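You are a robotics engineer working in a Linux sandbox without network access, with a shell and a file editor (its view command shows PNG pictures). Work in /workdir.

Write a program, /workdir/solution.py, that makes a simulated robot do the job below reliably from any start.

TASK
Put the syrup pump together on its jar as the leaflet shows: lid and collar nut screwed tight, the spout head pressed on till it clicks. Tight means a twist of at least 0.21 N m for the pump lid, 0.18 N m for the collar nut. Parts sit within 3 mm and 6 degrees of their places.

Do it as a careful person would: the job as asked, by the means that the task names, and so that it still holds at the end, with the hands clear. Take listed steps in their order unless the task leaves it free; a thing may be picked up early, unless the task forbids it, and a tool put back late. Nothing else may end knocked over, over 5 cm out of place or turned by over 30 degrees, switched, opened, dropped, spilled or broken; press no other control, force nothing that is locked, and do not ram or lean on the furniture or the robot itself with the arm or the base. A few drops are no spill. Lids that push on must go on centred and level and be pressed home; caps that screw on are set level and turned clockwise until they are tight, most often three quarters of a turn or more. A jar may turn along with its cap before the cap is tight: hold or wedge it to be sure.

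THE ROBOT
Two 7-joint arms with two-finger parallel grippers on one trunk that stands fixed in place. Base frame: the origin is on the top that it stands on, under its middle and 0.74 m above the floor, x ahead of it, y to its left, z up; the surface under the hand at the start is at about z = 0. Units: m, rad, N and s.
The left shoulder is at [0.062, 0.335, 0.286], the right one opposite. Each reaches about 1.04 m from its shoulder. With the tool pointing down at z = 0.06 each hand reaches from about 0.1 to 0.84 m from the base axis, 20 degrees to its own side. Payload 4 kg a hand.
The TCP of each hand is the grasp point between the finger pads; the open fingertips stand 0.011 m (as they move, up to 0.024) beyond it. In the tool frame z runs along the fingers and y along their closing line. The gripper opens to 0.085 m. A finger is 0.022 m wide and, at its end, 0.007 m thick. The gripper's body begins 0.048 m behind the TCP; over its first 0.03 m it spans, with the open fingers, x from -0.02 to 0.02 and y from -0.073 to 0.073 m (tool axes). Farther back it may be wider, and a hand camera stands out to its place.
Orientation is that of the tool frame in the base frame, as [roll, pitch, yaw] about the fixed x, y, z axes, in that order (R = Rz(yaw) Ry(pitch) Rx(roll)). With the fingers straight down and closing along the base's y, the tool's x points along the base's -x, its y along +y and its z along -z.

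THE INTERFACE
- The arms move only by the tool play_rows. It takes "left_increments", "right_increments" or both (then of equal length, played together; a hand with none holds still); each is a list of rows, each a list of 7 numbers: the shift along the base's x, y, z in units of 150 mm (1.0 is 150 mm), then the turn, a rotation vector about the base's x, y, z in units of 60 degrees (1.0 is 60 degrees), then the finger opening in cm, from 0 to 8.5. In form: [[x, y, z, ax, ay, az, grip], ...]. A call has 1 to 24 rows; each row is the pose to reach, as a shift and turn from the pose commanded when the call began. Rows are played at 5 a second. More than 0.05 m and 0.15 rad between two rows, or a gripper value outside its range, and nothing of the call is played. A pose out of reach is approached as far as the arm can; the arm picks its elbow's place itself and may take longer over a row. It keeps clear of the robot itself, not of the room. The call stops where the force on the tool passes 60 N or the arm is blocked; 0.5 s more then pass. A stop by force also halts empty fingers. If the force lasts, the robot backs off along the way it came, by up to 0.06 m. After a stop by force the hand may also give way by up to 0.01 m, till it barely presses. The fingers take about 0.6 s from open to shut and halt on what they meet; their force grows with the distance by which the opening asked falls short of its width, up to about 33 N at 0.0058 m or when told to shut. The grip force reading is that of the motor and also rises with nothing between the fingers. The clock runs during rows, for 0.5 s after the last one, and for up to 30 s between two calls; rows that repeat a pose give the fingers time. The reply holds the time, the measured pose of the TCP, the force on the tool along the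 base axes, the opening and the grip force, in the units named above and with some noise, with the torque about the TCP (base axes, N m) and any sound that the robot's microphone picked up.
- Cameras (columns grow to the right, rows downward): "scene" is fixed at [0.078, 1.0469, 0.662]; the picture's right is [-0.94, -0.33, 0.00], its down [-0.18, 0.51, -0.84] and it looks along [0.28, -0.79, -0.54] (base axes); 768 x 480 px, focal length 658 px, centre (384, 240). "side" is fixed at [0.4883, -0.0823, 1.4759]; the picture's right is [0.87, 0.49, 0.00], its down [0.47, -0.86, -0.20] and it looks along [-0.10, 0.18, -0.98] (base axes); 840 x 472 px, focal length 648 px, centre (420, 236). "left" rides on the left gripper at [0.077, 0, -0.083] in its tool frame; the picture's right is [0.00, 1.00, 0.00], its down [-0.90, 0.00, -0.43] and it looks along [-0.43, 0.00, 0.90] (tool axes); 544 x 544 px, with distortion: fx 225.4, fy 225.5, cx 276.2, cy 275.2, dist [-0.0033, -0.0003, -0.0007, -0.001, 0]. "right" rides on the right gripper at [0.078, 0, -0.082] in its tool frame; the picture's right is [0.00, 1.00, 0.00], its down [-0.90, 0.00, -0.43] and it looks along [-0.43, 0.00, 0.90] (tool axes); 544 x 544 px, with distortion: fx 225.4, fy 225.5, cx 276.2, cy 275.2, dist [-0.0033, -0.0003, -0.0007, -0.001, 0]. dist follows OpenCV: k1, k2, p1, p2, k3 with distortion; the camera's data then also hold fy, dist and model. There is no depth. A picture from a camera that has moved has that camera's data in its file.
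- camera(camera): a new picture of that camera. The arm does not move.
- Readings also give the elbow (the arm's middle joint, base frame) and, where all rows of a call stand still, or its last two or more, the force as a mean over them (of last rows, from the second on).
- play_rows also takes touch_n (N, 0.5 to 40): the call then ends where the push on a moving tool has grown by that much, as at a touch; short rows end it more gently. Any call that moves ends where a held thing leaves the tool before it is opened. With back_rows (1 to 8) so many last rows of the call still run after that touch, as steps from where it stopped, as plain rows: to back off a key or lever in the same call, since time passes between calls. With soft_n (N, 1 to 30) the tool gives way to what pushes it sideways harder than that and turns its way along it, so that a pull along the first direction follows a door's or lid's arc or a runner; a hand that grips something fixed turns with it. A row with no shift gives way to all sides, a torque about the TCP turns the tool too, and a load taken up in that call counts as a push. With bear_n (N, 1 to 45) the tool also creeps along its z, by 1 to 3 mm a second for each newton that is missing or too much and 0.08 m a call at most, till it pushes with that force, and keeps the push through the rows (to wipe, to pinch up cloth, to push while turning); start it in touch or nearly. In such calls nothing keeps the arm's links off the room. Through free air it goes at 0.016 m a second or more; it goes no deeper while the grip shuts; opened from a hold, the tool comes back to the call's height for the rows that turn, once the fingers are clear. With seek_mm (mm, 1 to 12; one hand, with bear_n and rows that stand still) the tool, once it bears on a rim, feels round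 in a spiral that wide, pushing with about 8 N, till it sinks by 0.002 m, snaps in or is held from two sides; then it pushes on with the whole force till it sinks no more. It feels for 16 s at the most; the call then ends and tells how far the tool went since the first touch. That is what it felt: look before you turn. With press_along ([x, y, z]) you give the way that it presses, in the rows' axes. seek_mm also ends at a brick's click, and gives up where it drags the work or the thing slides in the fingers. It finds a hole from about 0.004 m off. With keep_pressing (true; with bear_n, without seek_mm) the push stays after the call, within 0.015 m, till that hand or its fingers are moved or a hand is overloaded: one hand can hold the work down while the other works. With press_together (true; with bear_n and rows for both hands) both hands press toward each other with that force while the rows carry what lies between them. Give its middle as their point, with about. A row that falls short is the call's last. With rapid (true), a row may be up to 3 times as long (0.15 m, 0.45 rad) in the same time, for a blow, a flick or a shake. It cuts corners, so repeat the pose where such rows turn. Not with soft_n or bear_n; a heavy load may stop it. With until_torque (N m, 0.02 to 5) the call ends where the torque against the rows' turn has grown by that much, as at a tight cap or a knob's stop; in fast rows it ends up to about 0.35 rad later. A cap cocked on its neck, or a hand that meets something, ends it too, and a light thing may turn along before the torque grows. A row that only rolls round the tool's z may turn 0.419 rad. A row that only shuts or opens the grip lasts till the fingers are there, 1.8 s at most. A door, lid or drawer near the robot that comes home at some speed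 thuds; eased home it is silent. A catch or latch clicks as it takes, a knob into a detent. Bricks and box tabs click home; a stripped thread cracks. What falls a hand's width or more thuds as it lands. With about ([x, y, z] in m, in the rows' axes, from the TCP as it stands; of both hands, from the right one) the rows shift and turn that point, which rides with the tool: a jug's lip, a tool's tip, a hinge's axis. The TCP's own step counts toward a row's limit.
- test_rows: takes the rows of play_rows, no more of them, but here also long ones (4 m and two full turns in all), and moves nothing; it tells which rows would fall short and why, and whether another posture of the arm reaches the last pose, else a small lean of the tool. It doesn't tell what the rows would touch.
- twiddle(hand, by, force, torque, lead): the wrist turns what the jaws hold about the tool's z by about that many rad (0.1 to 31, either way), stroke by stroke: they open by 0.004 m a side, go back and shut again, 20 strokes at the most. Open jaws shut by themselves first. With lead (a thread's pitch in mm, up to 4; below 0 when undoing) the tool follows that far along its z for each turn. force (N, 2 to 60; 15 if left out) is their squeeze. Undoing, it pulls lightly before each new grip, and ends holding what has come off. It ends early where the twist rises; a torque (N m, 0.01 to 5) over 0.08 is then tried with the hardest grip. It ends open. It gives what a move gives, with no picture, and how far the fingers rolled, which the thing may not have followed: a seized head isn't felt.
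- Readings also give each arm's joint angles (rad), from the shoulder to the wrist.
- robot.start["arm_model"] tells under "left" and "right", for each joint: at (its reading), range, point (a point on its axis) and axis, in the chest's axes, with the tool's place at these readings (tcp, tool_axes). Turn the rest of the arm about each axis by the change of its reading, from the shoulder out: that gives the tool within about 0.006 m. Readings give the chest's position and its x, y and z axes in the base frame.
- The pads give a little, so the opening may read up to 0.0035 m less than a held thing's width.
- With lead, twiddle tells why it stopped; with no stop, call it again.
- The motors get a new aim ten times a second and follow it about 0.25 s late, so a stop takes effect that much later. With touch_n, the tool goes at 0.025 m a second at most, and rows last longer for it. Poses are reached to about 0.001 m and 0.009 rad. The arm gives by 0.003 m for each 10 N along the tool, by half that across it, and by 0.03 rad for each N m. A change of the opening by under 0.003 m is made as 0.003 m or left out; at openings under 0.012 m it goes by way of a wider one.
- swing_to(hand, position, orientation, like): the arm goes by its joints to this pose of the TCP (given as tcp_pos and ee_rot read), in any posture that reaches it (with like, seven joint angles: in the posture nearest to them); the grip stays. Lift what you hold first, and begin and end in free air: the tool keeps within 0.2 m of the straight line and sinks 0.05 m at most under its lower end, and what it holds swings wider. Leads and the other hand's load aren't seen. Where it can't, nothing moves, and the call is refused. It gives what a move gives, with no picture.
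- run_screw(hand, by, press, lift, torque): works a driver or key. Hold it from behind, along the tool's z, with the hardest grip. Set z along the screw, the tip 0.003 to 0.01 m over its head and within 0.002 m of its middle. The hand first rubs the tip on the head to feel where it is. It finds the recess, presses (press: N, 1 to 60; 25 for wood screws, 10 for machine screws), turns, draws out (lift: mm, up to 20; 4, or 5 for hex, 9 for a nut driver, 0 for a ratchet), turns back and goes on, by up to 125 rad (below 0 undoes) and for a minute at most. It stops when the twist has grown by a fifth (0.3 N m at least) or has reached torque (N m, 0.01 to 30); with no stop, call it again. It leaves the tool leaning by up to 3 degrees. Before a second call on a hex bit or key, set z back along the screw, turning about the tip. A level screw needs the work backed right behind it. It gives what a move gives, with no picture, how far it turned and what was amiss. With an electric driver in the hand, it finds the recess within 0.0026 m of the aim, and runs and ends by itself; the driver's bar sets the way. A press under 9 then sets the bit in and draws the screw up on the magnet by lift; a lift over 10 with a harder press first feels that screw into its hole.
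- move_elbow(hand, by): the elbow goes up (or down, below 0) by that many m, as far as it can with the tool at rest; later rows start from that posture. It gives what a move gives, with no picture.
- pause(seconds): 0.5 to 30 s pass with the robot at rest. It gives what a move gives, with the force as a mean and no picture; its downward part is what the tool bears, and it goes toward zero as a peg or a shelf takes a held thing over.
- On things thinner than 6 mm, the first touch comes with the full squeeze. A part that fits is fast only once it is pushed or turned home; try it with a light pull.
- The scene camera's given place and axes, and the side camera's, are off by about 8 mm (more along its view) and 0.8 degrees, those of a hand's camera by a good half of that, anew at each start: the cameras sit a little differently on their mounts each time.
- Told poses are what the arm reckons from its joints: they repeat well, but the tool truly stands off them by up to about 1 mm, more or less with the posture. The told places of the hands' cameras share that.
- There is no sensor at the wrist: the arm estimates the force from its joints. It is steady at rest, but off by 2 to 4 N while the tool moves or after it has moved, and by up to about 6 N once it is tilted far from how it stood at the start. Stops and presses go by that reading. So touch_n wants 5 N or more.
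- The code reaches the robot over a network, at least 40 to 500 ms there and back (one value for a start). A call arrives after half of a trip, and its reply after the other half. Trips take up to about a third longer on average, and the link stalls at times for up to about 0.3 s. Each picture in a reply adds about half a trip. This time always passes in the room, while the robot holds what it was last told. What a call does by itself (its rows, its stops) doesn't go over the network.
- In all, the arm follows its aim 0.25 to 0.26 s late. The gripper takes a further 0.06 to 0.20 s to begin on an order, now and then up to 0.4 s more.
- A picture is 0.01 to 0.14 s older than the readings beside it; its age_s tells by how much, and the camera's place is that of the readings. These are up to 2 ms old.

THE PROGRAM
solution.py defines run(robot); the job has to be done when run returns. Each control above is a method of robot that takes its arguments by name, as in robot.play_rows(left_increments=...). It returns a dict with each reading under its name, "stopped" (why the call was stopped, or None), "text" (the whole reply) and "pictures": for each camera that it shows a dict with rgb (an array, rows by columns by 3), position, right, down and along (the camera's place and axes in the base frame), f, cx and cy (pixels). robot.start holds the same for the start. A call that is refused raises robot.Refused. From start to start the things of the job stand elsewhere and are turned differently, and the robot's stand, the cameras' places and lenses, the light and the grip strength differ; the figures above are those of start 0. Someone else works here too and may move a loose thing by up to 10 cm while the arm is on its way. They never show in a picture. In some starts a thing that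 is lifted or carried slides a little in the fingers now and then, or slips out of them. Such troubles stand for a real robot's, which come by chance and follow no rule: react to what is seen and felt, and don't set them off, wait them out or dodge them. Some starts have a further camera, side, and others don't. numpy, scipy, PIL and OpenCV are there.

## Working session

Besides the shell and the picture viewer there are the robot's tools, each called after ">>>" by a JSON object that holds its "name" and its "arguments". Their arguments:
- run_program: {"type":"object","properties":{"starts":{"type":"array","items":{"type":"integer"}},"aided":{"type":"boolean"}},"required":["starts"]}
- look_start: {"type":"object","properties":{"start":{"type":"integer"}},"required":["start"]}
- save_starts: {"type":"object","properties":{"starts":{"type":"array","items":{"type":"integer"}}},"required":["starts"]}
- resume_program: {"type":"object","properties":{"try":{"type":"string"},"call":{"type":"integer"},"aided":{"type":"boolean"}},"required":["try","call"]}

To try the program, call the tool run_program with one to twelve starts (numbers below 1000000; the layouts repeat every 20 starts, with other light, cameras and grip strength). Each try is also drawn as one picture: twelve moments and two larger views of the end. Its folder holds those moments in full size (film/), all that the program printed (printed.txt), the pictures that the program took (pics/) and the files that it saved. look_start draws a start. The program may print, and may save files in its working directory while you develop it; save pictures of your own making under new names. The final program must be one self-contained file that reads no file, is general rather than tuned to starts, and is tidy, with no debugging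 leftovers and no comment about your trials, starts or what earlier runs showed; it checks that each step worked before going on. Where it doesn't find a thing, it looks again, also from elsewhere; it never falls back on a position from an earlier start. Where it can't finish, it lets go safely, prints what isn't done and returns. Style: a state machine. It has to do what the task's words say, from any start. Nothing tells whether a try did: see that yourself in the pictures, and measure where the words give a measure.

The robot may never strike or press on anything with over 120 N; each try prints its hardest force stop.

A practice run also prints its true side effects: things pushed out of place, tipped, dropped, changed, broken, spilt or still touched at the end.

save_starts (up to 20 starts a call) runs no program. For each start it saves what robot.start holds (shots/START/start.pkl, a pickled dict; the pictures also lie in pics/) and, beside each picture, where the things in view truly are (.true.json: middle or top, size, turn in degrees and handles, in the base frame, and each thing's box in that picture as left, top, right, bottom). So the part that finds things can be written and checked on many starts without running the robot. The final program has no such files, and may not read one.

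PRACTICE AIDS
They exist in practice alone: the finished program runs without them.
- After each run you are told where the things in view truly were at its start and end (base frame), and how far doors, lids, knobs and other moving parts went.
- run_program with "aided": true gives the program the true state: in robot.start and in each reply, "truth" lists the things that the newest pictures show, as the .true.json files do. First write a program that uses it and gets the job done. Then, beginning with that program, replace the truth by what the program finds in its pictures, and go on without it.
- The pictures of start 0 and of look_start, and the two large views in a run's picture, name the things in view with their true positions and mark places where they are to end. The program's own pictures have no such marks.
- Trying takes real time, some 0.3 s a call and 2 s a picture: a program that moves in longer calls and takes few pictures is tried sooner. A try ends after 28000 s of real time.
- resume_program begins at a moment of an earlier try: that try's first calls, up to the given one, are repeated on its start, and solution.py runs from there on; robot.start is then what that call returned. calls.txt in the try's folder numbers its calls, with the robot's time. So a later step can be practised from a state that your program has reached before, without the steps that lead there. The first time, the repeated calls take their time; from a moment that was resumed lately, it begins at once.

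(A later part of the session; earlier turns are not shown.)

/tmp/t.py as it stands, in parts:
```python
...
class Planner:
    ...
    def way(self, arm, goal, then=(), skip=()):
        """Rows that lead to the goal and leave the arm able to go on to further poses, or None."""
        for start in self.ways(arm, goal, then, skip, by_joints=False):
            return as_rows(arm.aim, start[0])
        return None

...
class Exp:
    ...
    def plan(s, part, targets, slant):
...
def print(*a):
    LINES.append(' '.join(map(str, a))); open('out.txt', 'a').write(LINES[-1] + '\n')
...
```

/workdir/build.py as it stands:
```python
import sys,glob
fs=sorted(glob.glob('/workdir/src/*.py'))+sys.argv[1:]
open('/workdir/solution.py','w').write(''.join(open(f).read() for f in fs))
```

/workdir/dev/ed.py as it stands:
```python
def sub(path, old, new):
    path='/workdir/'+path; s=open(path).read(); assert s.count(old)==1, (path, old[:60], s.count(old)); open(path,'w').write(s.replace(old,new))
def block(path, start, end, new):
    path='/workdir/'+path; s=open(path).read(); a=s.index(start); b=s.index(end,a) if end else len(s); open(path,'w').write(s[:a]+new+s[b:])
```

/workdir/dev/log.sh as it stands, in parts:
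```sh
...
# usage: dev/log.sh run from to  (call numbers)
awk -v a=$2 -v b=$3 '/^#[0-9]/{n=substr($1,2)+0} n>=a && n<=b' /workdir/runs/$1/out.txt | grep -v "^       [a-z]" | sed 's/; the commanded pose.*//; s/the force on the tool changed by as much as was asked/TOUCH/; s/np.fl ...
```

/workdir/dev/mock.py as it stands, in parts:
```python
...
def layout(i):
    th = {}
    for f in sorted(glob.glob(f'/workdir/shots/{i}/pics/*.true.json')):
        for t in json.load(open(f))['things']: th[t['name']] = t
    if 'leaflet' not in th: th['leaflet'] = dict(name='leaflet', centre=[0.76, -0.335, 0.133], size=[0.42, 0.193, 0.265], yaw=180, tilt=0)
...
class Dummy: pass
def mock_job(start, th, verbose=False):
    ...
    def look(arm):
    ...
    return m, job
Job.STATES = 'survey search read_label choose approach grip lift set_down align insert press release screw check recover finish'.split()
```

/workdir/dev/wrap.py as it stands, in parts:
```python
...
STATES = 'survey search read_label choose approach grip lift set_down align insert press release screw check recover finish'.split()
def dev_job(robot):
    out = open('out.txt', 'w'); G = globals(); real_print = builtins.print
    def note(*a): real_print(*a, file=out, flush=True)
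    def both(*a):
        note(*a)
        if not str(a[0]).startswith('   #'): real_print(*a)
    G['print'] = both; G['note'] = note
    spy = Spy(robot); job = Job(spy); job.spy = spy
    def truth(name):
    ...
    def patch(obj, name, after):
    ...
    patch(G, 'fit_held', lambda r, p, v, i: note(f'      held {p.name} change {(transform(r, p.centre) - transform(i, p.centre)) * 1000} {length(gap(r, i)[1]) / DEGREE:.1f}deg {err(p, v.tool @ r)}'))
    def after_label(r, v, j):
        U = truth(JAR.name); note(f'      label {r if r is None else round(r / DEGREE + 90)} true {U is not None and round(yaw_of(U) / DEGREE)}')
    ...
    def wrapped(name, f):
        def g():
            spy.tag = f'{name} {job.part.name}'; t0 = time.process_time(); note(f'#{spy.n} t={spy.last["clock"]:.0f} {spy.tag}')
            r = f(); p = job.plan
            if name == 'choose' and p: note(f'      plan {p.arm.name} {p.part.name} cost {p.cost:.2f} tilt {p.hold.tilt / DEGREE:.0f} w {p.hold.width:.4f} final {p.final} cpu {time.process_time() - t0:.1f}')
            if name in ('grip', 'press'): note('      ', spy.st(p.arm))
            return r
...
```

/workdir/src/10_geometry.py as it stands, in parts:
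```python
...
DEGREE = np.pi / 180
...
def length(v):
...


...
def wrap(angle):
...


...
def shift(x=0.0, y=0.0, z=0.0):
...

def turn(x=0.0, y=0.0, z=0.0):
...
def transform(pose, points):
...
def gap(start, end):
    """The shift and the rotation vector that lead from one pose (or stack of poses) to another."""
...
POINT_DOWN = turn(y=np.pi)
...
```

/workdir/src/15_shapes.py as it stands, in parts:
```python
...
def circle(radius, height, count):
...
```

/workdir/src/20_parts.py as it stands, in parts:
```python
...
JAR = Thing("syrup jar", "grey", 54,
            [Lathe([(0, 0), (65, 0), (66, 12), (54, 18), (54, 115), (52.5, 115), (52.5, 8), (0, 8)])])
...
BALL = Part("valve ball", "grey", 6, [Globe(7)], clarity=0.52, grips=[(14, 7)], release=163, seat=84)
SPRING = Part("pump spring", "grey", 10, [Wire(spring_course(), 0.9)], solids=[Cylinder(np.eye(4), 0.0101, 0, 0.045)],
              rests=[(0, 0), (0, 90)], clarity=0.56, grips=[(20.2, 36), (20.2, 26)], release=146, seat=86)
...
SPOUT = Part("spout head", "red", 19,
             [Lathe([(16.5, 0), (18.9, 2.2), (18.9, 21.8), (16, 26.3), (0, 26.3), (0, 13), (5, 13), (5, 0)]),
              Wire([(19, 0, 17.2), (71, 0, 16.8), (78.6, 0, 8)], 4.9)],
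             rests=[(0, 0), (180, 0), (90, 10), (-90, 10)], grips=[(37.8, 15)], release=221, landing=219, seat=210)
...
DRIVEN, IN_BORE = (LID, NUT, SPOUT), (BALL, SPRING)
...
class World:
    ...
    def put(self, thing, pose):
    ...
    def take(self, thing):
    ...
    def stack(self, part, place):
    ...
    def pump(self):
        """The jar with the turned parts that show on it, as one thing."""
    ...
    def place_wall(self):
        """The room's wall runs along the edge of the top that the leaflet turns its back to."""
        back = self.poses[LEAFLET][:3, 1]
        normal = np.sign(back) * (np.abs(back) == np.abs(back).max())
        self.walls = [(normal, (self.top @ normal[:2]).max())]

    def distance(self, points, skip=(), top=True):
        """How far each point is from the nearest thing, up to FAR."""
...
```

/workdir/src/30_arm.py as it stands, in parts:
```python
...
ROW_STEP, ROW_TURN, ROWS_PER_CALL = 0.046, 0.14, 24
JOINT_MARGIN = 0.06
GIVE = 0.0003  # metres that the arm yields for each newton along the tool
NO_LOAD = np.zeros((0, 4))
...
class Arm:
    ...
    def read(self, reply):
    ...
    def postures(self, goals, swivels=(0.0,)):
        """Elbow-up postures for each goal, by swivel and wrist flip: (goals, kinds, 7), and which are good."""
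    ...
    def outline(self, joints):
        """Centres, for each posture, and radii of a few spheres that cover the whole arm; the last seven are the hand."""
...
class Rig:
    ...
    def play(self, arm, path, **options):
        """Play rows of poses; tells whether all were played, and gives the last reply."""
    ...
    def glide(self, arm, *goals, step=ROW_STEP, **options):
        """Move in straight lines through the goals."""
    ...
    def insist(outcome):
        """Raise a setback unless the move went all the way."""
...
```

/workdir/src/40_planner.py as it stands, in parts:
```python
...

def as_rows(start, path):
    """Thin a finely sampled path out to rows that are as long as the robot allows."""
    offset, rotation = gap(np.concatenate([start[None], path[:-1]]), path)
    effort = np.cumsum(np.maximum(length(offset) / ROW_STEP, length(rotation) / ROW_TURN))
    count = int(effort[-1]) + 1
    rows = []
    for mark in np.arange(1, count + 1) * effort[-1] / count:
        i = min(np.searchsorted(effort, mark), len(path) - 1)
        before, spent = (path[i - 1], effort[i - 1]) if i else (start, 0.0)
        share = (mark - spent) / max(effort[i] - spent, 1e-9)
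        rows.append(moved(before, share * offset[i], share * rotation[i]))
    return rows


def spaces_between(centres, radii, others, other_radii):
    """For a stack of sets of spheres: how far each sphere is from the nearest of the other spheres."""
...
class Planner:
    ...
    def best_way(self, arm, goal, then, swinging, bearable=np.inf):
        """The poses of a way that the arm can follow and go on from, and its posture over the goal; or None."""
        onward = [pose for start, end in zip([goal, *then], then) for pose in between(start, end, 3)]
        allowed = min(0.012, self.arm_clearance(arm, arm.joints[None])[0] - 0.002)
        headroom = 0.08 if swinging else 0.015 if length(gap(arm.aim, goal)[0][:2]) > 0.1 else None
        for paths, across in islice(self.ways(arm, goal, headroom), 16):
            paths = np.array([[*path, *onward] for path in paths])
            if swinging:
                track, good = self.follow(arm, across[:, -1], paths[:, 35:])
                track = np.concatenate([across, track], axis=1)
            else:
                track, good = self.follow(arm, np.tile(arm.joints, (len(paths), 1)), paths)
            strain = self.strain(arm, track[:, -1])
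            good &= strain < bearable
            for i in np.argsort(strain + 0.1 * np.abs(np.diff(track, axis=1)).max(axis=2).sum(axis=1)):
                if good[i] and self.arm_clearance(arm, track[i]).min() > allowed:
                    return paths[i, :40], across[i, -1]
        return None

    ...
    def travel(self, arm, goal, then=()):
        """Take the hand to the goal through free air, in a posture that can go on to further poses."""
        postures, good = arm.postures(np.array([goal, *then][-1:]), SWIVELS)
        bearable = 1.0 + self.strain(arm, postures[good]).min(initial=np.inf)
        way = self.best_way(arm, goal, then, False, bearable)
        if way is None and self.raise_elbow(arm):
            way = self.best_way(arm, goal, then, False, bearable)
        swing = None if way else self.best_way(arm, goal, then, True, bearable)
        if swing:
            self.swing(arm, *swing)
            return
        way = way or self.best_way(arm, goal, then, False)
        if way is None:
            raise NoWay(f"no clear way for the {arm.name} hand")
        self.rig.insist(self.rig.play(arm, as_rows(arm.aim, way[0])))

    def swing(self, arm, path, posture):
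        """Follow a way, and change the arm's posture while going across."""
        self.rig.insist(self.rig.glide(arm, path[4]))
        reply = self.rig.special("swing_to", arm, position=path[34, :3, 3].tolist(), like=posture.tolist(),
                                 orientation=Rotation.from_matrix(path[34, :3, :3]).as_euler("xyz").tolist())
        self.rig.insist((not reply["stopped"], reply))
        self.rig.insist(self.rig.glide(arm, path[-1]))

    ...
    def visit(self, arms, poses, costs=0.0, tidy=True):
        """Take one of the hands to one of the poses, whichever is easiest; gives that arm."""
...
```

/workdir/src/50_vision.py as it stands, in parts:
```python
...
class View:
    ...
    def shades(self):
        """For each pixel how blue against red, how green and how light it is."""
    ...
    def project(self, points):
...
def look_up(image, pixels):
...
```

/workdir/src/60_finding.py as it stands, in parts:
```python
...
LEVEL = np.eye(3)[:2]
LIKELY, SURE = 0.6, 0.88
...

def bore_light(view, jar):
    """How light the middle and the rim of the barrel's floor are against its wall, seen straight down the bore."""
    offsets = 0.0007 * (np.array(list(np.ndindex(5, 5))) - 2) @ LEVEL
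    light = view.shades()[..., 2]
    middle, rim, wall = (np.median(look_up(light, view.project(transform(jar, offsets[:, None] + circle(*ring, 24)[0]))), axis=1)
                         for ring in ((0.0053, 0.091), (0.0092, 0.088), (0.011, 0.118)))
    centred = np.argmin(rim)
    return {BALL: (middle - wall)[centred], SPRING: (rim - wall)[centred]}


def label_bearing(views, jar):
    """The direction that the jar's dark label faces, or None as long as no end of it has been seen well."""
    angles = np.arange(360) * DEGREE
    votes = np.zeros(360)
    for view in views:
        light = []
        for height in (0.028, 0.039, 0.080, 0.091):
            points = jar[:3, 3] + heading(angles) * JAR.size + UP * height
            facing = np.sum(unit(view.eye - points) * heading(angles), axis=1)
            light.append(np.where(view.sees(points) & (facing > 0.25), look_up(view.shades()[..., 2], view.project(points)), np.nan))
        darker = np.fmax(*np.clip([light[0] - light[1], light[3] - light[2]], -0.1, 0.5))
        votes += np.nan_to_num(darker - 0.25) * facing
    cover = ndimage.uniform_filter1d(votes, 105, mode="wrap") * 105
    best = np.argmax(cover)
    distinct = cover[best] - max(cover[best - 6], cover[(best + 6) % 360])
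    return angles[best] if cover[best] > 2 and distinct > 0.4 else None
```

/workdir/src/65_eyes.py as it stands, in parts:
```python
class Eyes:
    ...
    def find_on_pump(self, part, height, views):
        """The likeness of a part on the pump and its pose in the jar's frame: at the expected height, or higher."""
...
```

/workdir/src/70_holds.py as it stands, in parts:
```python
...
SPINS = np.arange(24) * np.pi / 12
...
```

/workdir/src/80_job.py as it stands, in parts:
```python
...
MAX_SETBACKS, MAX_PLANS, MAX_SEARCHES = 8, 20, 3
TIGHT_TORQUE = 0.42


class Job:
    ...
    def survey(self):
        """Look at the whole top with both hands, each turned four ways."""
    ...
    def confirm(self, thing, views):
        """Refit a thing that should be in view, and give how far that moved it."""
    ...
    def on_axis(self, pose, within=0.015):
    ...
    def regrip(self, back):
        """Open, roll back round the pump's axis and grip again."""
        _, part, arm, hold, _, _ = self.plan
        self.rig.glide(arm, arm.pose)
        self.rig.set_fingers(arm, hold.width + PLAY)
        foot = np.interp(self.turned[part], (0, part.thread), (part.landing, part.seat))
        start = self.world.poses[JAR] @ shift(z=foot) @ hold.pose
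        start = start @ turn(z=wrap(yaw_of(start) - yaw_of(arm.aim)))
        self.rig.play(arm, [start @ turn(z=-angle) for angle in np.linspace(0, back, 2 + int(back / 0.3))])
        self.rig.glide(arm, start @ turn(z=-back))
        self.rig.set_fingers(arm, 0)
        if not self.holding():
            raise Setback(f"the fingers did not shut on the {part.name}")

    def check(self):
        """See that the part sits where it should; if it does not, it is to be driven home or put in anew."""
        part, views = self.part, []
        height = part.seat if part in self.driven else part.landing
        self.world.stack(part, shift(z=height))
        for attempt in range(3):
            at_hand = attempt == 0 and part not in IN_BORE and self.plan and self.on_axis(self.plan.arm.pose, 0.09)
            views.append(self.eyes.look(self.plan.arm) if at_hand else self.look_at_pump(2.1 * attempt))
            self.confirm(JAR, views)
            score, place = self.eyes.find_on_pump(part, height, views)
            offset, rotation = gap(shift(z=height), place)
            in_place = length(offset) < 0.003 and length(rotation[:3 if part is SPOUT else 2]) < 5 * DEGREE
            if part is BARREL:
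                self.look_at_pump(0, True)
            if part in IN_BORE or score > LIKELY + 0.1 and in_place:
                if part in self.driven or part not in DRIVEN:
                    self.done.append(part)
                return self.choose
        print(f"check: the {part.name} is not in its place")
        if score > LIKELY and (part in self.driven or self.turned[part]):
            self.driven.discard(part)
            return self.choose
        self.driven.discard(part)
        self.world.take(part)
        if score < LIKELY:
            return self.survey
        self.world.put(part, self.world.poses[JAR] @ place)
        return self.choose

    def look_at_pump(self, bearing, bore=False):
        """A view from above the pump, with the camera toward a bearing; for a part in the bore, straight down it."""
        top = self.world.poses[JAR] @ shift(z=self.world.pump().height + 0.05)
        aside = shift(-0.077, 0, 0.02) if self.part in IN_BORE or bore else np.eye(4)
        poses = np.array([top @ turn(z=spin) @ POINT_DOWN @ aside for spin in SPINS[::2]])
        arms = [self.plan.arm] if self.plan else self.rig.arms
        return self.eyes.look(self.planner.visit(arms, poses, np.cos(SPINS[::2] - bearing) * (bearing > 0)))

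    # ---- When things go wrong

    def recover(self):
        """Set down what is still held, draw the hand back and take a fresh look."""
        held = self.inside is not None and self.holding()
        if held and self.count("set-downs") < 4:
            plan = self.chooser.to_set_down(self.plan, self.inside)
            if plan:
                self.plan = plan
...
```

```bash
cd /workdir
python3 - <<'E'
exec(open('/workdir/dev/ed.py').read())
block('src/40_planner.py','def as_rows(','    count = int(effort','''def as_rows(start, path, postures):
    """Thin a finely sampled path out to rows as long as the robot allows, and as slow as keeps the elbow where foreseen."""
    offset, rotation = gap(np.concatenate([start[None], path[:-1]]), path)
    swiftest = np.abs(np.diff(postures, axis=0)).max(axis=1)
    effort = np.cumsum(np.max([length(offset) / ROW_STEP, length(rotation) / ROW_TURN, swiftest / JOINT_STEP], axis=0))
''')
sub('src/30_arm.py','JOINT_MARGIN = 0.06\n','JOINT_STEP, JOINT_MARGIN = 0.15, 0.06\n')
sub('src/40_planner.py','''"""The poses of a way that the arm can follow and go on from, and its posture over the goal; or None."""''','''"""The poses of a way that the arm can follow and go on from, and its postures; or None."""''')
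sub('src/40_planner.py','return paths[i, :40], across[i, -1]','return paths[i, :40], across[i] if swinging else np.vstack([arm.joints, track[i, :40]])')
sub('src/40_planner.py','as_rows(arm.aim, way[0])','as_rows(arm.aim, *way)')
sub('src/40_planner.py','def swing(self, arm, path, posture):','def swing(self, arm, path, postures):')
sub('src/40_planner.py','like=posture.tolist()','like=postures[-1].tolist()')
sub('src/20_parts.py','self.walls = [(normal, (self.top @ normal[:2]).max())]','self.walls = [(normal, (self.top @ normal[:2]).max() - 0.01)]')
sub('src/80_job.py','''        self.rig.play(arm, [start @ turn(z=-angle) for angle in np.linspace(0, back, 2 + int(back / 0.3))])
        self.rig.glide(arm, start @ turn(z=-back))
''','''        self.rig.insist(self.rig.glide(arm, start, start @ turn(z=-back / 2), start @ turn(z=-back)))
''')
block('src/60_finding.py','def bore_light(','def label_bearing(','''def bore_contrast(view, jar):
    """How much lighter the middle of the barrel's floor is than its rim, seen straight down the bore.

    The floor is dark; the ball lights up its middle, and the spring then its rim too.
    """
    offsets = 0.0007 * (np.array(list(np.ndindex(5, 5))) - 2) @ LEVEL
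    rings = [transform(jar, offsets[:, None] + circle(*ring, 24)[0]) for ring in ((0.0053, 0.091), (0.0092, 0.088))]
    middle, rim = np.median(look_up(view.shades()[..., 2], view.project(np.array(rings))), axis=2)
    return (middle - rim)[np.argmin(rim)]


''')
block('src/80_job.py','    def check(self):','    # ---- When things go wrong','''    def check(self):
        """See that the part sits where it should; if it does not, it is to be driven home or put in anew."""
        part, views = self.part, []
        if part in IN_BORE:
            return self.check_bore
        height = part.seat if part in self.driven else part.landing
        self.world.stack(part, shift(z=height))
        for attempt in range(3):
            at_hand = attempt == 0 and self.plan and self.on_axis(self.plan.arm.pose, 0.09)
            views.append(self.eyes.look(self.plan.arm) if at_hand else self.look_at_pump(2.1 * attempt))
            self.confirm(JAR, views)
            score, place = self.eyes.find_on_pump(part, height, views)
            offset, rotation = gap(shift(z=height), place)
            if score > LIKELY and length(offset) < 0.003 and length(rotation[:3 if part is SPOUT else 2]) < 5 * DEGREE:
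                if part in self.driven or part not in DRIVEN:
                    self.done.append(part)
                return self.choose
        print(f"check: the {part.name} is not in its place")
        if score > LIKELY and (part in self.driven or self.turned[part]):
            self.driven.discard(part)
            return self.choose
        self.driven.discard(part)
        self.world.take(part)
        if score < LIKELY:
            return self.survey
        self.world.put(part, self.world.poses[JAR] @ place)
        return self.choose

    def check_bore(self):
        """Look straight down the barrel to see that the ball, or the spring round it, lies on its floor."""
        part = self.part
        for attempt in range(2):
            view = self.look_at_pump(np.pi * attempt, down_the_bore=True)
            self.confirm(JAR, [view])
            if (bore_contrast(view, self.world.poses[JAR]) > BALL_CONTRAST) == (part is BALL):
                self.world.stack(part, shift(z=part.seat))
                self.done.append(part)
                return self.choose
        print(f"check: the {part.name} is not in the barrel")
        self.world.take(part)
        return self.survey

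    def look_at_pump(self, bearing, down_the_bore=False):
        """A view from above the pump, with the hand over it or else the camera, and turned to a bearing if one is given."""
        arms = [self.plan.arm] if self.plan else self.rig.arms
        top = self.world.poses[JAR] @ shift(z=self.world.pump().height + 0.05)
        aside = shift(*-self.eyes.mounts[arms[0]][:2, 3], 0.02) if down_the_bore else np.eye(4)
        poses = np.array([top @ turn(z=spin) @ POINT_DOWN @ aside for spin in SPINS[::2]])
        return self.eyes.look(self.planner.visit(arms, poses, np.cos(SPINS[::2] - bearing) * (bearing > 0)))

''')
sub('src/80_job.py','TIGHT_TORQUE = 0.42\n','TIGHT_TORQUE = 0.42\nBALL_CONTRAST = 0.7\n')
sub('dev/wrap.py',"screw check recover","screw check check_bore recover")
sub('dev/wrap.py',"    def after_label(","    patch(G, 'bore_contrast', lambda r, *a: note(f'      bore {r:.2f}'))\n    def after_label(")
E
cat dev/mock.py dev/t_mock.py
```

```text
"""Kinematic stand-in for the robot and its eyes (no physics) to test planning and the state machine offline."""
import pickle, json, glob
def layout(i):
    th = {}
    for f in sorted(glob.glob(f'/workdir/shots/{i}/pics/*.true.json')):
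        for t in json.load(open(f))['things']: th[t['name']] = t
    if 'leaflet' not in th: th['leaflet'] = dict(name='leaflet', centre=[0.76, -0.335, 0.133], size=[0.42, 0.193, 0.265], yaw=180, tilt=0)
    return pickle.load(open(f'/workdir/shots/{i}/start.pkl', 'rb')), th
def layout_of_run(run):
    L = pickle.load(open(f'/workdir/runs/{run}/log.pkl', 'rb')); th = {}
    for e in L:
        if e['tag'] == '' or e['tag'].startswith('survey'): th.update({t['name']: t for t in e['reply'].get('truth', [])})
        else: break
    return L[0]['reply'], th
class Mock:
    class Refused(Exception): pass
    def __init__(s, start, th):
        s.start = start; s.arms = {n: Arm(n, s.start) for n in ('left', 'right')}
        s.world = World(list(s.arms.values()))
        for n, t in th.items():
            if n not in PARTS: continue
            T = truth_pose(t)
            if n == 'pump barrel' and T[2, 2] < 0: T = T @ shift(z=0.139) @ turn(x=np.pi)
            if abs(T[2, 2]) > 0.999 and T[2, 3] < 0.003: T[2, 3] = 0
            s.world.poses[PARTS[n]] = T
        s.world.top = np.array([(-0.15, -0.55), (0.8, 0.6)])
        L = s.world.poses[LEAFLET]; back = L[:3, 1]
        if abs(back[0]) > abs(back[1]): s.world.top[1, 0] = max(0.72, transform(L, LEAFLET.corners)[:, 0].max() + 0.03)
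        else: s.world.top = np.array([(-0.15, min(-0.45, transform(L, LEAFLET.corners)[:, 1].min() - 0.03)), (1.05, 0.45)])
        s.world.place_wall()
        s.q = {n: a.joints for n, a in s.arms.items()}; s.T = {n: a.pose for n, a in s.arms.items()}; s.w = {n: 0.085 for n in s.arms}
        s.clock = 0; s.swings = 0; s.elbows = 0; s.held = None; s.turned = Counter(); s.worst = (1, ''); s.worst_arm = (1, ''); s.tag = ''; s.calls = 0
    def reply(s, text='', stopped=None):
        s.calls += 1
        r = dict(stopped=stopped, text=text or 'clock: 0', clock=round(s.clock, 1), pictures={})
        for n in s.arms:
            r.update({n + '_tcp_pos': s.T[n][:3, 3].round(4).tolist(), n + '_ee_rot': Rotation.from_matrix(s.T[n][:3, :3]).as_euler('xyz').round(4).tolist(), n + '_joint angles': s.q[n].round(3).tolist(),
                      n + '_gripper_width': s.w[n], n + '_ft_force': [0, 0, 0], n + '_ft_torque': [0, 0, 0], n + '_grip_force': 0})
        return r
    def watch(s, n):
        a = s.arms[n]; o = [m for m in s.arms if m != n][0]; sp = hand_spheres(s.w[n]); skip = [s.held[1]] if s.held else []
        d = (s.world.distance(transform(s.T[n], sp[:, :3]), skip) - sp[:, 3]).min()
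        s.worst = min(s.worst, (round(float(d), 4), s.tag))
        c, r = a.outline(s.q[n][None]); d = min((s.world.distance(c[0, 2:-7]) - r[2:-7]).min(), spaces_between(c[:, 2:], r[2:], *s.arms[o].outline(s.q[o][None])).min())
        s.worst_arm = min(s.worst_arm, (round(float(d), 4), s.tag))
    def fingers(s, n, w):
        W = s.world
        if w == 0 and not s.held:
            part = s.job.plan.part; s.held = (n, part, inverse(s.T[n]) @ W.poses[part]); s.w[n] = s.job.plan.hold.width - 0.002
            if not (part in W.stacked and s.job.plan.target is None): W.stacked.pop(part, None)
        elif w > 0:
            if s.held and s.held[0] == n:
                part = s.held[1]; T = W.poses[part]; J = W.poses[JAR]
                if length(T[:2, 3] - J[:2, 3]) < 0.004:
                    z = part.seat if part is SPOUT else part.landing - (part.landing - part.seat) * min(1, s.turned[part] / 9.3)
                    W.stack(part, shift(z=z) @ turn(z=yaw_of(T) - yaw_of(J)))
                s.held = None
            s.w[n] = w
    def play_rows(s, **kw):
        text = ''; stopped = None
        for n, a in s.arms.items():
            rows = kw.get(n + '_increments')
            if rows is None: continue
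            T0 = s.T[n]; m = len(rows); assert 1 <= m <= 24
            for r in np.array(rows):
                T = moved(T0, r[:3] * 0.15, r[3:6] * np.pi / 3); d, w = gap(s.T[n], T)
                roll = length(d) < 0.002 and length(np.cross(w, T[:3, 2])) < 0.01
                if length(d) > 0.05 or length(w) > (0.419 if roll else 0.15): raise s.Refused(f'row too long {length(d)} {length(w)}')
                q, ok = a.solve(s.q[n][None], T[None], 6)
                if a.slack(q)[0] < -0.2 or length(gap(a.forward(q)[0][0], T)[0]) > 0.002 or (q[0] < a.low).any() or (q[0] > a.high).any(): text = 'out of reach'; break
                if s.held and s.held[0] == n:
                    part = s.held[1]; P = T @ s.held[2]
                    if 'until_torque' in kw:
                        s.turned[part] += -w[2]
                        if s.turned[part] > 9.3: s.turned[part] += w[2]; stopped = 'the torque grew by the amount asked'; break
                    elif 'touch_n' in kw:
                        on = length(P[:2, 3] - s.world.poses[JAR][:2, 3]) < 0.004
                        low = P[2, 3] - part.landing if on else transform(P, part.corners)[:, 2].min()
                        if low < -0.0005:
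                            T = shift(z=-low) @ T; stopped = 'touch'; P = T @ s.held[2]
                    if part not in s.world.stacked: s.world.poses[part] = P
                s.q[n], s.T[n] = q[0], T; s.fingers(n, r[6] / 100); s.watch(n)
                if stopped: break
            if kw.get('bear_n', 0) > 30: text = 'heard: snap'
        s.clock += 0.2 * m + 0.8
        return s.reply(text, stopped)
    def swing_to(s, hand, position, orientation, like):
        s.clock += 3 + 3 * np.abs(s.q[hand] - like).max(); s.q[hand] = np.array(like); s.swings += 1
        s.T[hand] = pose_of(position, Rotation.from_euler('xyz', orientation).as_matrix()); return s.reply()
    def move_elbow(s, hand, by):
        q, g = s.arms[hand].postures(s.T[hand][None]); s.q[hand] = min(q[g], key=lambda v: np.abs(v - s.q[hand])[4:].max()); s.clock += 3; s.elbows += 1; return s.reply()
    def camera(s, camera): r = s.reply(); r['pictures'] = {camera: s.start['pictures'][camera]}; return r
    def pause(s, **kw): return s.reply()
class Dummy: pass
def mock_job(start, th, verbose=False):
    m = Mock(start, th); job = Job(m); m.job = job; E = job.eyes; W = job.world
    E.mounts = dict(E.told)
    def look(arm):
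        job.rig.picture(arm); v = Dummy(); v.free = None; v.block = lambda *a: None; v.tool = arm.pose; v.eye = transform(arm.pose, E.told[arm][:3, 3]); return v
    E.look = look; E.shoot = look; E.develop = lambda arm, shots: shots
    E.refind = lambda thing, views, *a, **k: (1.0, m.world.poses[thing].copy())
    def update(views, keep=False):
        W.top = m.world.top
        for t, T in m.world.poses.items():
            if t not in W.stacked and not (m.held and m.held[1] is t): W.put(t, T.copy())
        W.place_wall()
    E.update = update
    E.find_on_pump = lambda part, height, views: (1.0, inverse(W.poses[JAR]) @ m.world.poses[part]) if part in m.world.stacked else (0, np.eye(4))
    G = globals(); G['fit_held'] = lambda part, view, inside: m.held[2]
    G['label_bearing'] = lambda views, jar: yaw_of(m.world.poses[JAR]) - np.pi / 2 if len(views) > 1 else None
    m.trace = []
    def wrapped(name, f):
        def g():
            m.tag = f'{name} {job.part.name}'; t0 = time.process_time()
            try: return f()
            finally:
                p = job.plan; m.trace.append((name, time.process_time() - t0))
                if verbose: print(f'{m.clock:6.0f} cpu {time.process_time() - t0:4.1f} {m.tag:28}', f'{p.arm.name} {p.part.name} cost {p.cost:.2f} tilt {p.hold.tilt / DEGREE:.0f} w {p.hold.width:.4f} final {p.final}' if p and name == 'choose' else '')
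        g.__name__ = name; return g
    for name in Job.STATES: setattr(job, name, wrapped(name, getattr(job, name)))
    return m, job
Job.STATES = 'survey search read_label choose approach grip lift set_down align insert press release screw check recover finish'.split()
exec(open('/workdir/dev/vis.py').read()); exec(open('/workdir/dev/mock.py').read())
v='-v' in sys.argv
for a in [a for a in sys.argv[1:] if a!='-v']:
    m,job=mock_job(*(layout(int(a)) if a.isdigit() else layout_of_run(a)),verbose=v); t0=time.time()
    job.run(); c=Counter(n for n,_ in m.trace)
    print(a,f'clock {m.clock:.0f} calls {m.calls} cpu {time.time()-t0:.0f} slowest {max(m.trace,key=lambda x:x[1])} swings {m.swings} elbows {m.elbows} set_down {c["set_down"]} recover {c["recover"]}',m.worst,m.worst_arm,flush=True)
```

```bash
cd /workdir; python3 - <<'E'
exec(open('/workdir/dev/ed.py').read())
sub('src/80_job.py','''        if part in IN_BORE:
            return self.check_bore
        height = part.seat if part in self.driven else part.landing
        self.world.stack(part, shift(z=height))
''','''        height = part.seat if part in self.driven else part.landing
        self.world.stack(part, shift(z=height))
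        if part in IN_BORE:
            return self.check_bore
''')
sub('src/80_job.py','''                self.world.stack(part, shift(z=part.seat))
                self.done.append(part)''','''                self.done.append(part)''')
sub('dev/mock.py','s.turned[part] / 9.3)','s.turned[part] / (part.thread + 1e-9))')
sub('dev/mock.py','s.turned[part] > 9.3:','s.turned[part] > part.thread:')
sub('dev/mock.py',"screw check recover","screw check check_bore recover")
sub('dev/mock.py',"    m.trace = []\n","    G['bore_contrast'] = lambda view, jar: 0 if SPRING in m.world.stacked else 1.5 * (BALL in m.world.stacked)\n    m.trace = []\n")
E
export OMP_NUM_THREADS=1; (python3 dev/t_mock.py 0 1 2 3 4 5 6 7 8 9 > /tmp/m1.txt 2>&1 & python3 dev/t_mock.py 10 11 12 13 14 15 16 17 18 19 > /tmp/m2.txt 2>&1; wait); cat /tmp/m1.txt /tmp/m2.txt | grep -v "put together" | cut -c1-260
```

```text
0 clock 544 calls 343 cpu 23 slowest ('align', 2.440377659) swings 1 elbows 0 set_down 0 recover 0 (0.0005, 'insert pump spring') (0.0265, 'align valve ball')
1 clock 571 calls 362 cpu 23 slowest ('choose', 1.6301603089999972) swings 1 elbows 0 set_down 1 recover 0 (0.0007, 'insert valve ball') (-0.0328, 'survey pump lid')
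2 clock 554 calls 349 cpu 22 slowest ('choose', 1.606720408000001) swings 1 elbows 0 set_down 0 recover 0 (0.0005, 'insert pump spring') (-0.0193, 'survey pump lid')
3 clock 595 calls 368 cpu 27 slowest ('choose', 1.560509567000011) swings 1 elbows 1 set_down 1 recover 0 (0.0005, 'insert pump spring') (0.0166, 'survey pump lid')
4 clock 605 calls 370 cpu 26 slowest ('choose', 1.8277062909999984) swings 0 elbows 0 set_down 1 recover 0 (0.0009, 'insert pump spring') (0.036, 'approach collar nut')
5 clock 561 calls 352 cpu 21 slowest ('choose', 1.7626276480000058) swings 0 elbows 0 set_down 0 recover 0 (0.0005, 'insert pump spring') (0.0179, 'align pump barrel')
6 clock 574 calls 355 cpu 23 slowest ('survey', 2.039099964000002) swings 1 elbows 0 set_down 0 recover 0 (0.0005, 'insert pump spring') (0.0606, 'insert pump barrel')
7 clock 531 calls 346 cpu 25 slowest ('choose', 2.130395734000018) swings 0 elbows 0 set_down 0 recover 0 (0.0005, 'insert pump spring') (0.0659, 'grip valve ball')
8 clock 564 calls 346 cpu 26 slowest ('survey', 2.7491800859999955) swings 1 elbows 0 set_down 0 recover 0 (0.0005, 'insert pump spring') (0.0404, 'approach pump barrel')
9 clock 551 calls 338 cpu 27 slowest ('choose', 2.3278787270000123) swings 1 elbows 0 set_down 0 recover 0 (0.0007, 'insert valve ball') (0.02, 'approach collar nut')
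10 clock 577 calls 370 cpu 22 slowest ('choose', 1.657460896) swings 0 elbows 0 set_down 1 recover 0 (0.0007, 'insert valve ball') (0.0274, 'align pump barrel')
11 clock 583 calls 354 cpu 26 slowest ('align', 2.337106919) swings 2 elbows 0 set_down 0 recover 0 (0.0005, 'insert pump spring') (0.0218, 'approach spout head')
12 clock 563 calls 353 cpu 25 slowest ('choose', 1.678896205000001) swings 0 elbows 0 set_down 0 recover 0 (0.0005, 'insert pump spring') (0.0076, 'survey pump lid')
13 clock 561 calls 353 cpu 22 slowest ('screw', 1.7110363370000101) swings 0 elbows 0 set_down 0 recover 0 (0.0005, 'insert pump spring') (-0.0073, 'survey pump lid')
14 clock 568 calls 347 cpu 23 slowest ('choose', 1.8936420600000048) swings 0 elbows 0 set_down 0 recover 0 (0.0007, 'insert valve ball') (0.032, 'approach valve ball')
15 clock 609 calls 378 cpu 27 slowest ('choose', 2.0087511220000067) swings 0 elbows 0 set_down 2 recover 0 (0.0003, 'set_down spout head') (0.0578, 'set_down pump barrel')
16 clock 570 calls 348 cpu 23 slowest ('screw', 1.7780882929999962) swings 1 elbows 0 set_down 0 recover 0 (0.0007, 'insert valve ball') (0.0196, 'approach spout head')
17 clock 604 calls 375 cpu 30 slowest ('choose', 2.1064890450000178) swings 0 elbows 1 set_down 1 recover 0 (0.0007, 'insert valve ball') (0.0598, 'approach pump spring')
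18 clock 581 calls 366 cpu 29 slowest ('choose', 2.0752332370000204) swings 0 elbows 0 set_down 1 recover 0 (0.0002, 'set_down spout head') (0.0282, 'grip pump barrel')
19 clock 547 calls 346 cpu 27 slowest ('choose', 2.288926129999993) swings 1 elbows 0 set_down 0 recover 0 (0.0005, 'insert pump spring') (0.0149, 'approach spout head')
```

```bash
cd /workdir; cat > /tmp/m.py <<'E'
exec(open('/workdir/dev/vis.py').read()); exec(open('/workdir/dev/mock.py').read())
for i in range(20):
    m,job=mock_job(*layout(i)); rec=[]
    def watch(n):
        a=m.arms[n]; o=[x for x in m.arms if x!=n][0]; c,r=a.outline(m.q[n][None]); d=m.world.distance(c[0,2:-7])-r[2:-7]; e=spaces_between(c[:,2:],r[2:],*m.arms[o].outline(m.q[o][None])).min()
        rec.append((round(d.min(),3),round(e,3),n,m.calls,int(d.argmin()),c[0,2:-7][d.argmin()].round(2).tolist()))
    m.watch=watch; watch('right'); job.survey()
    print(i,m.world.walls[0][0],round(m.world.walls[0][1],3),'start',rec[0][:2],'worst',min(rec),'other',min(r[1] for r in rec), 'base',m.arms['right'].base)
E
python3 /tmp/m.py | sed 's/np.float64//g'
```

```text
0 [ 1. -0.  0.] 0.725 start ((0.07), (0.261)) worst ((0.07), (0.238), 'left', 23, 3, [0.03, 0.35, 0.7]) other 0.238 base [ 0.06 -0.33  0.  ]
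1 [-0. -1.  0.] 0.441 start ((-0.055), (0.248)) worst ((-0.055), (0.248), 'right', 0, 3, [0.23, -0.43, 0.66]) other 0.179 base [ 0.06 -0.33  0.  ]
2 [ 0. -1.  0.] 0.44 start ((-0.042), (0.23)) worst ((-0.042), (0.23), 'right', 0, 3, [0.27, -0.41, 0.64]) other 0.181 base [ 0.06 -0.33  0.  ]
3 [-0. -1.  0.] 0.44 start ((0.017), (0.168)) worst ((0.017), (0.168), 'right', 0, 3, [0.19, -0.35, 0.69]) other 0.168 base [ 0.06 -0.33  0.  ]
4 [1. 0. 0.] 0.71 start ((0.07), (0.203)) worst ((0.07), (0.143), 'right', 0, 3, [0.21, -0.37, 0.68]) other 0.143 base [ 0.06 -0.33  0.  ]
5 [ 1. -0.  0.] 0.71 start ((0.07), (0.247)) worst ((0.07), (0.238), 'left', 23, 3, [0.03, 0.35, 0.7]) other 0.238 base [ 0.06 -0.33  0.  ]
6 [ 1. -0.  0.] 0.72 start ((0.07), (0.166)) worst ((0.07), (0.089), 'right', 6, 3, [0.06, -0.36, 0.71]) other 0.089 base [ 0.06 -0.33  0.  ]
7 [1. 0. 0.] 0.715 start ((0.07), (0.234)) worst ((0.07), (0.234), 'right', 0, 3, [0.2, -0.34, 0.68]) other 0.234 base [ 0.06 -0.33  0.  ]
8 [1. 0. 0.] 0.717 start ((0.07), (0.255)) worst ((0.07), (0.167), 'right', 3, 3, [0.09, -0.15, 0.66]) other 0.167 base [ 0.06 -0.33  0.  ]
9 [1. 0. 0.] 0.743 start ((0.07), (0.223)) worst ((0.07), (0.164), 'right', 8, 3, [0.06, -0.33, 0.71]) other 0.164 base [ 0.06 -0.33  0.  ]
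10 [1. 0. 0.] 0.71 start ((0.07), (0.251)) worst ((0.07), (0.239), 'left', 15, 3, [0.05, 0.34, 0.71]) other 0.239 base [ 0.06 -0.33  0.  ]
11 [ 1. -0.  0.] 0.71 start ((0.07), (0.212)) worst ((0.07), (0.151), 'right', 8, 3, [0.06, -0.34, 0.71]) other 0.151 base [ 0.06 -0.33  0.  ]
12 [ 0. -1.  0.] 0.44 start ((0.002), (0.178)) worst ((0.002), (0.178), 'right', 0, 3, [0.16, -0.37, 0.69]) other 0.178 base [ 0.06 -0.33  0.  ]
13 [-0. -1.  0.] 0.44 start ((-0.022), (0.292)) worst ((-0.022), (0.292), 'right', 0, 3, [0.19, -0.39, 0.68]) other 0.188 base [ 0.06 -0.33  0.  ]
14 [ 1. -0.  0.] 0.72 start ((0.07), (0.334)) worst ((0.07), (0.239), 'left', 15, 3, [0.06, 0.36, 0.71]) other 0.239 base [ 0.06 -0.33  0.  ]
15 [1. 0. 0.] 0.71 start ((0.07), (0.135)) worst ((0.07), (0.135), 'right', 0, 3, [0.2, -0.34, 0.68]) other 0.135 base [ 0.06 -0.33  0.  ]
16 [1. 0. 0.] 0.731 start ((0.07), (0.226)) worst ((0.07), (0.166), 'right', 8, 3, [0.06, -0.33, 0.71]) other 0.166 base [ 0.06 -0.33  0.  ]
17 [ 1. -0.  0.] 0.71 start ((0.07), (0.131)) worst ((0.07), (0.131), 'right', 0, 3, [0.14, -0.3, 0.7]) other 0.131 base [ 0.06 -0.33  0.  ]
18 [ 1. -0.  0.] 0.731 start ((0.07), (0.205)) worst ((0.07), (0.205), 'right', 0, 3, [0.17, -0.24, 0.68]) other 0.205 base [ 0.06 -0.33  0.  ]
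19 [1. 0. 0.] 0.71 start ((0.07), (0.269)) worst ((0.07), (0.185), 'right', 8, 3, [0.06, -0.34, 0.71]) other 0.185 base [ 0.06 -0.33  0.  ]
```

```bash
cd /workdir; python3 - <<'E'
exec(open('/workdir/dev/ed.py').read())
sub('dev/wrap.py',"            spy.tag = f'{name} {job.part.name}'; t0","            if spy.last['clock'] > 1000: raise RuntimeError('dev time limit')\n            spy.tag = f'{name} {job.part.name}'; t0")
sub('dev/wrap.py',"def dev_job(robot):","MAX_SETBACKS = 3\ndef dev_job(robot):")
E
python3 build.py dev/common.py dev/wrap.py
```

```text
(no output)
```

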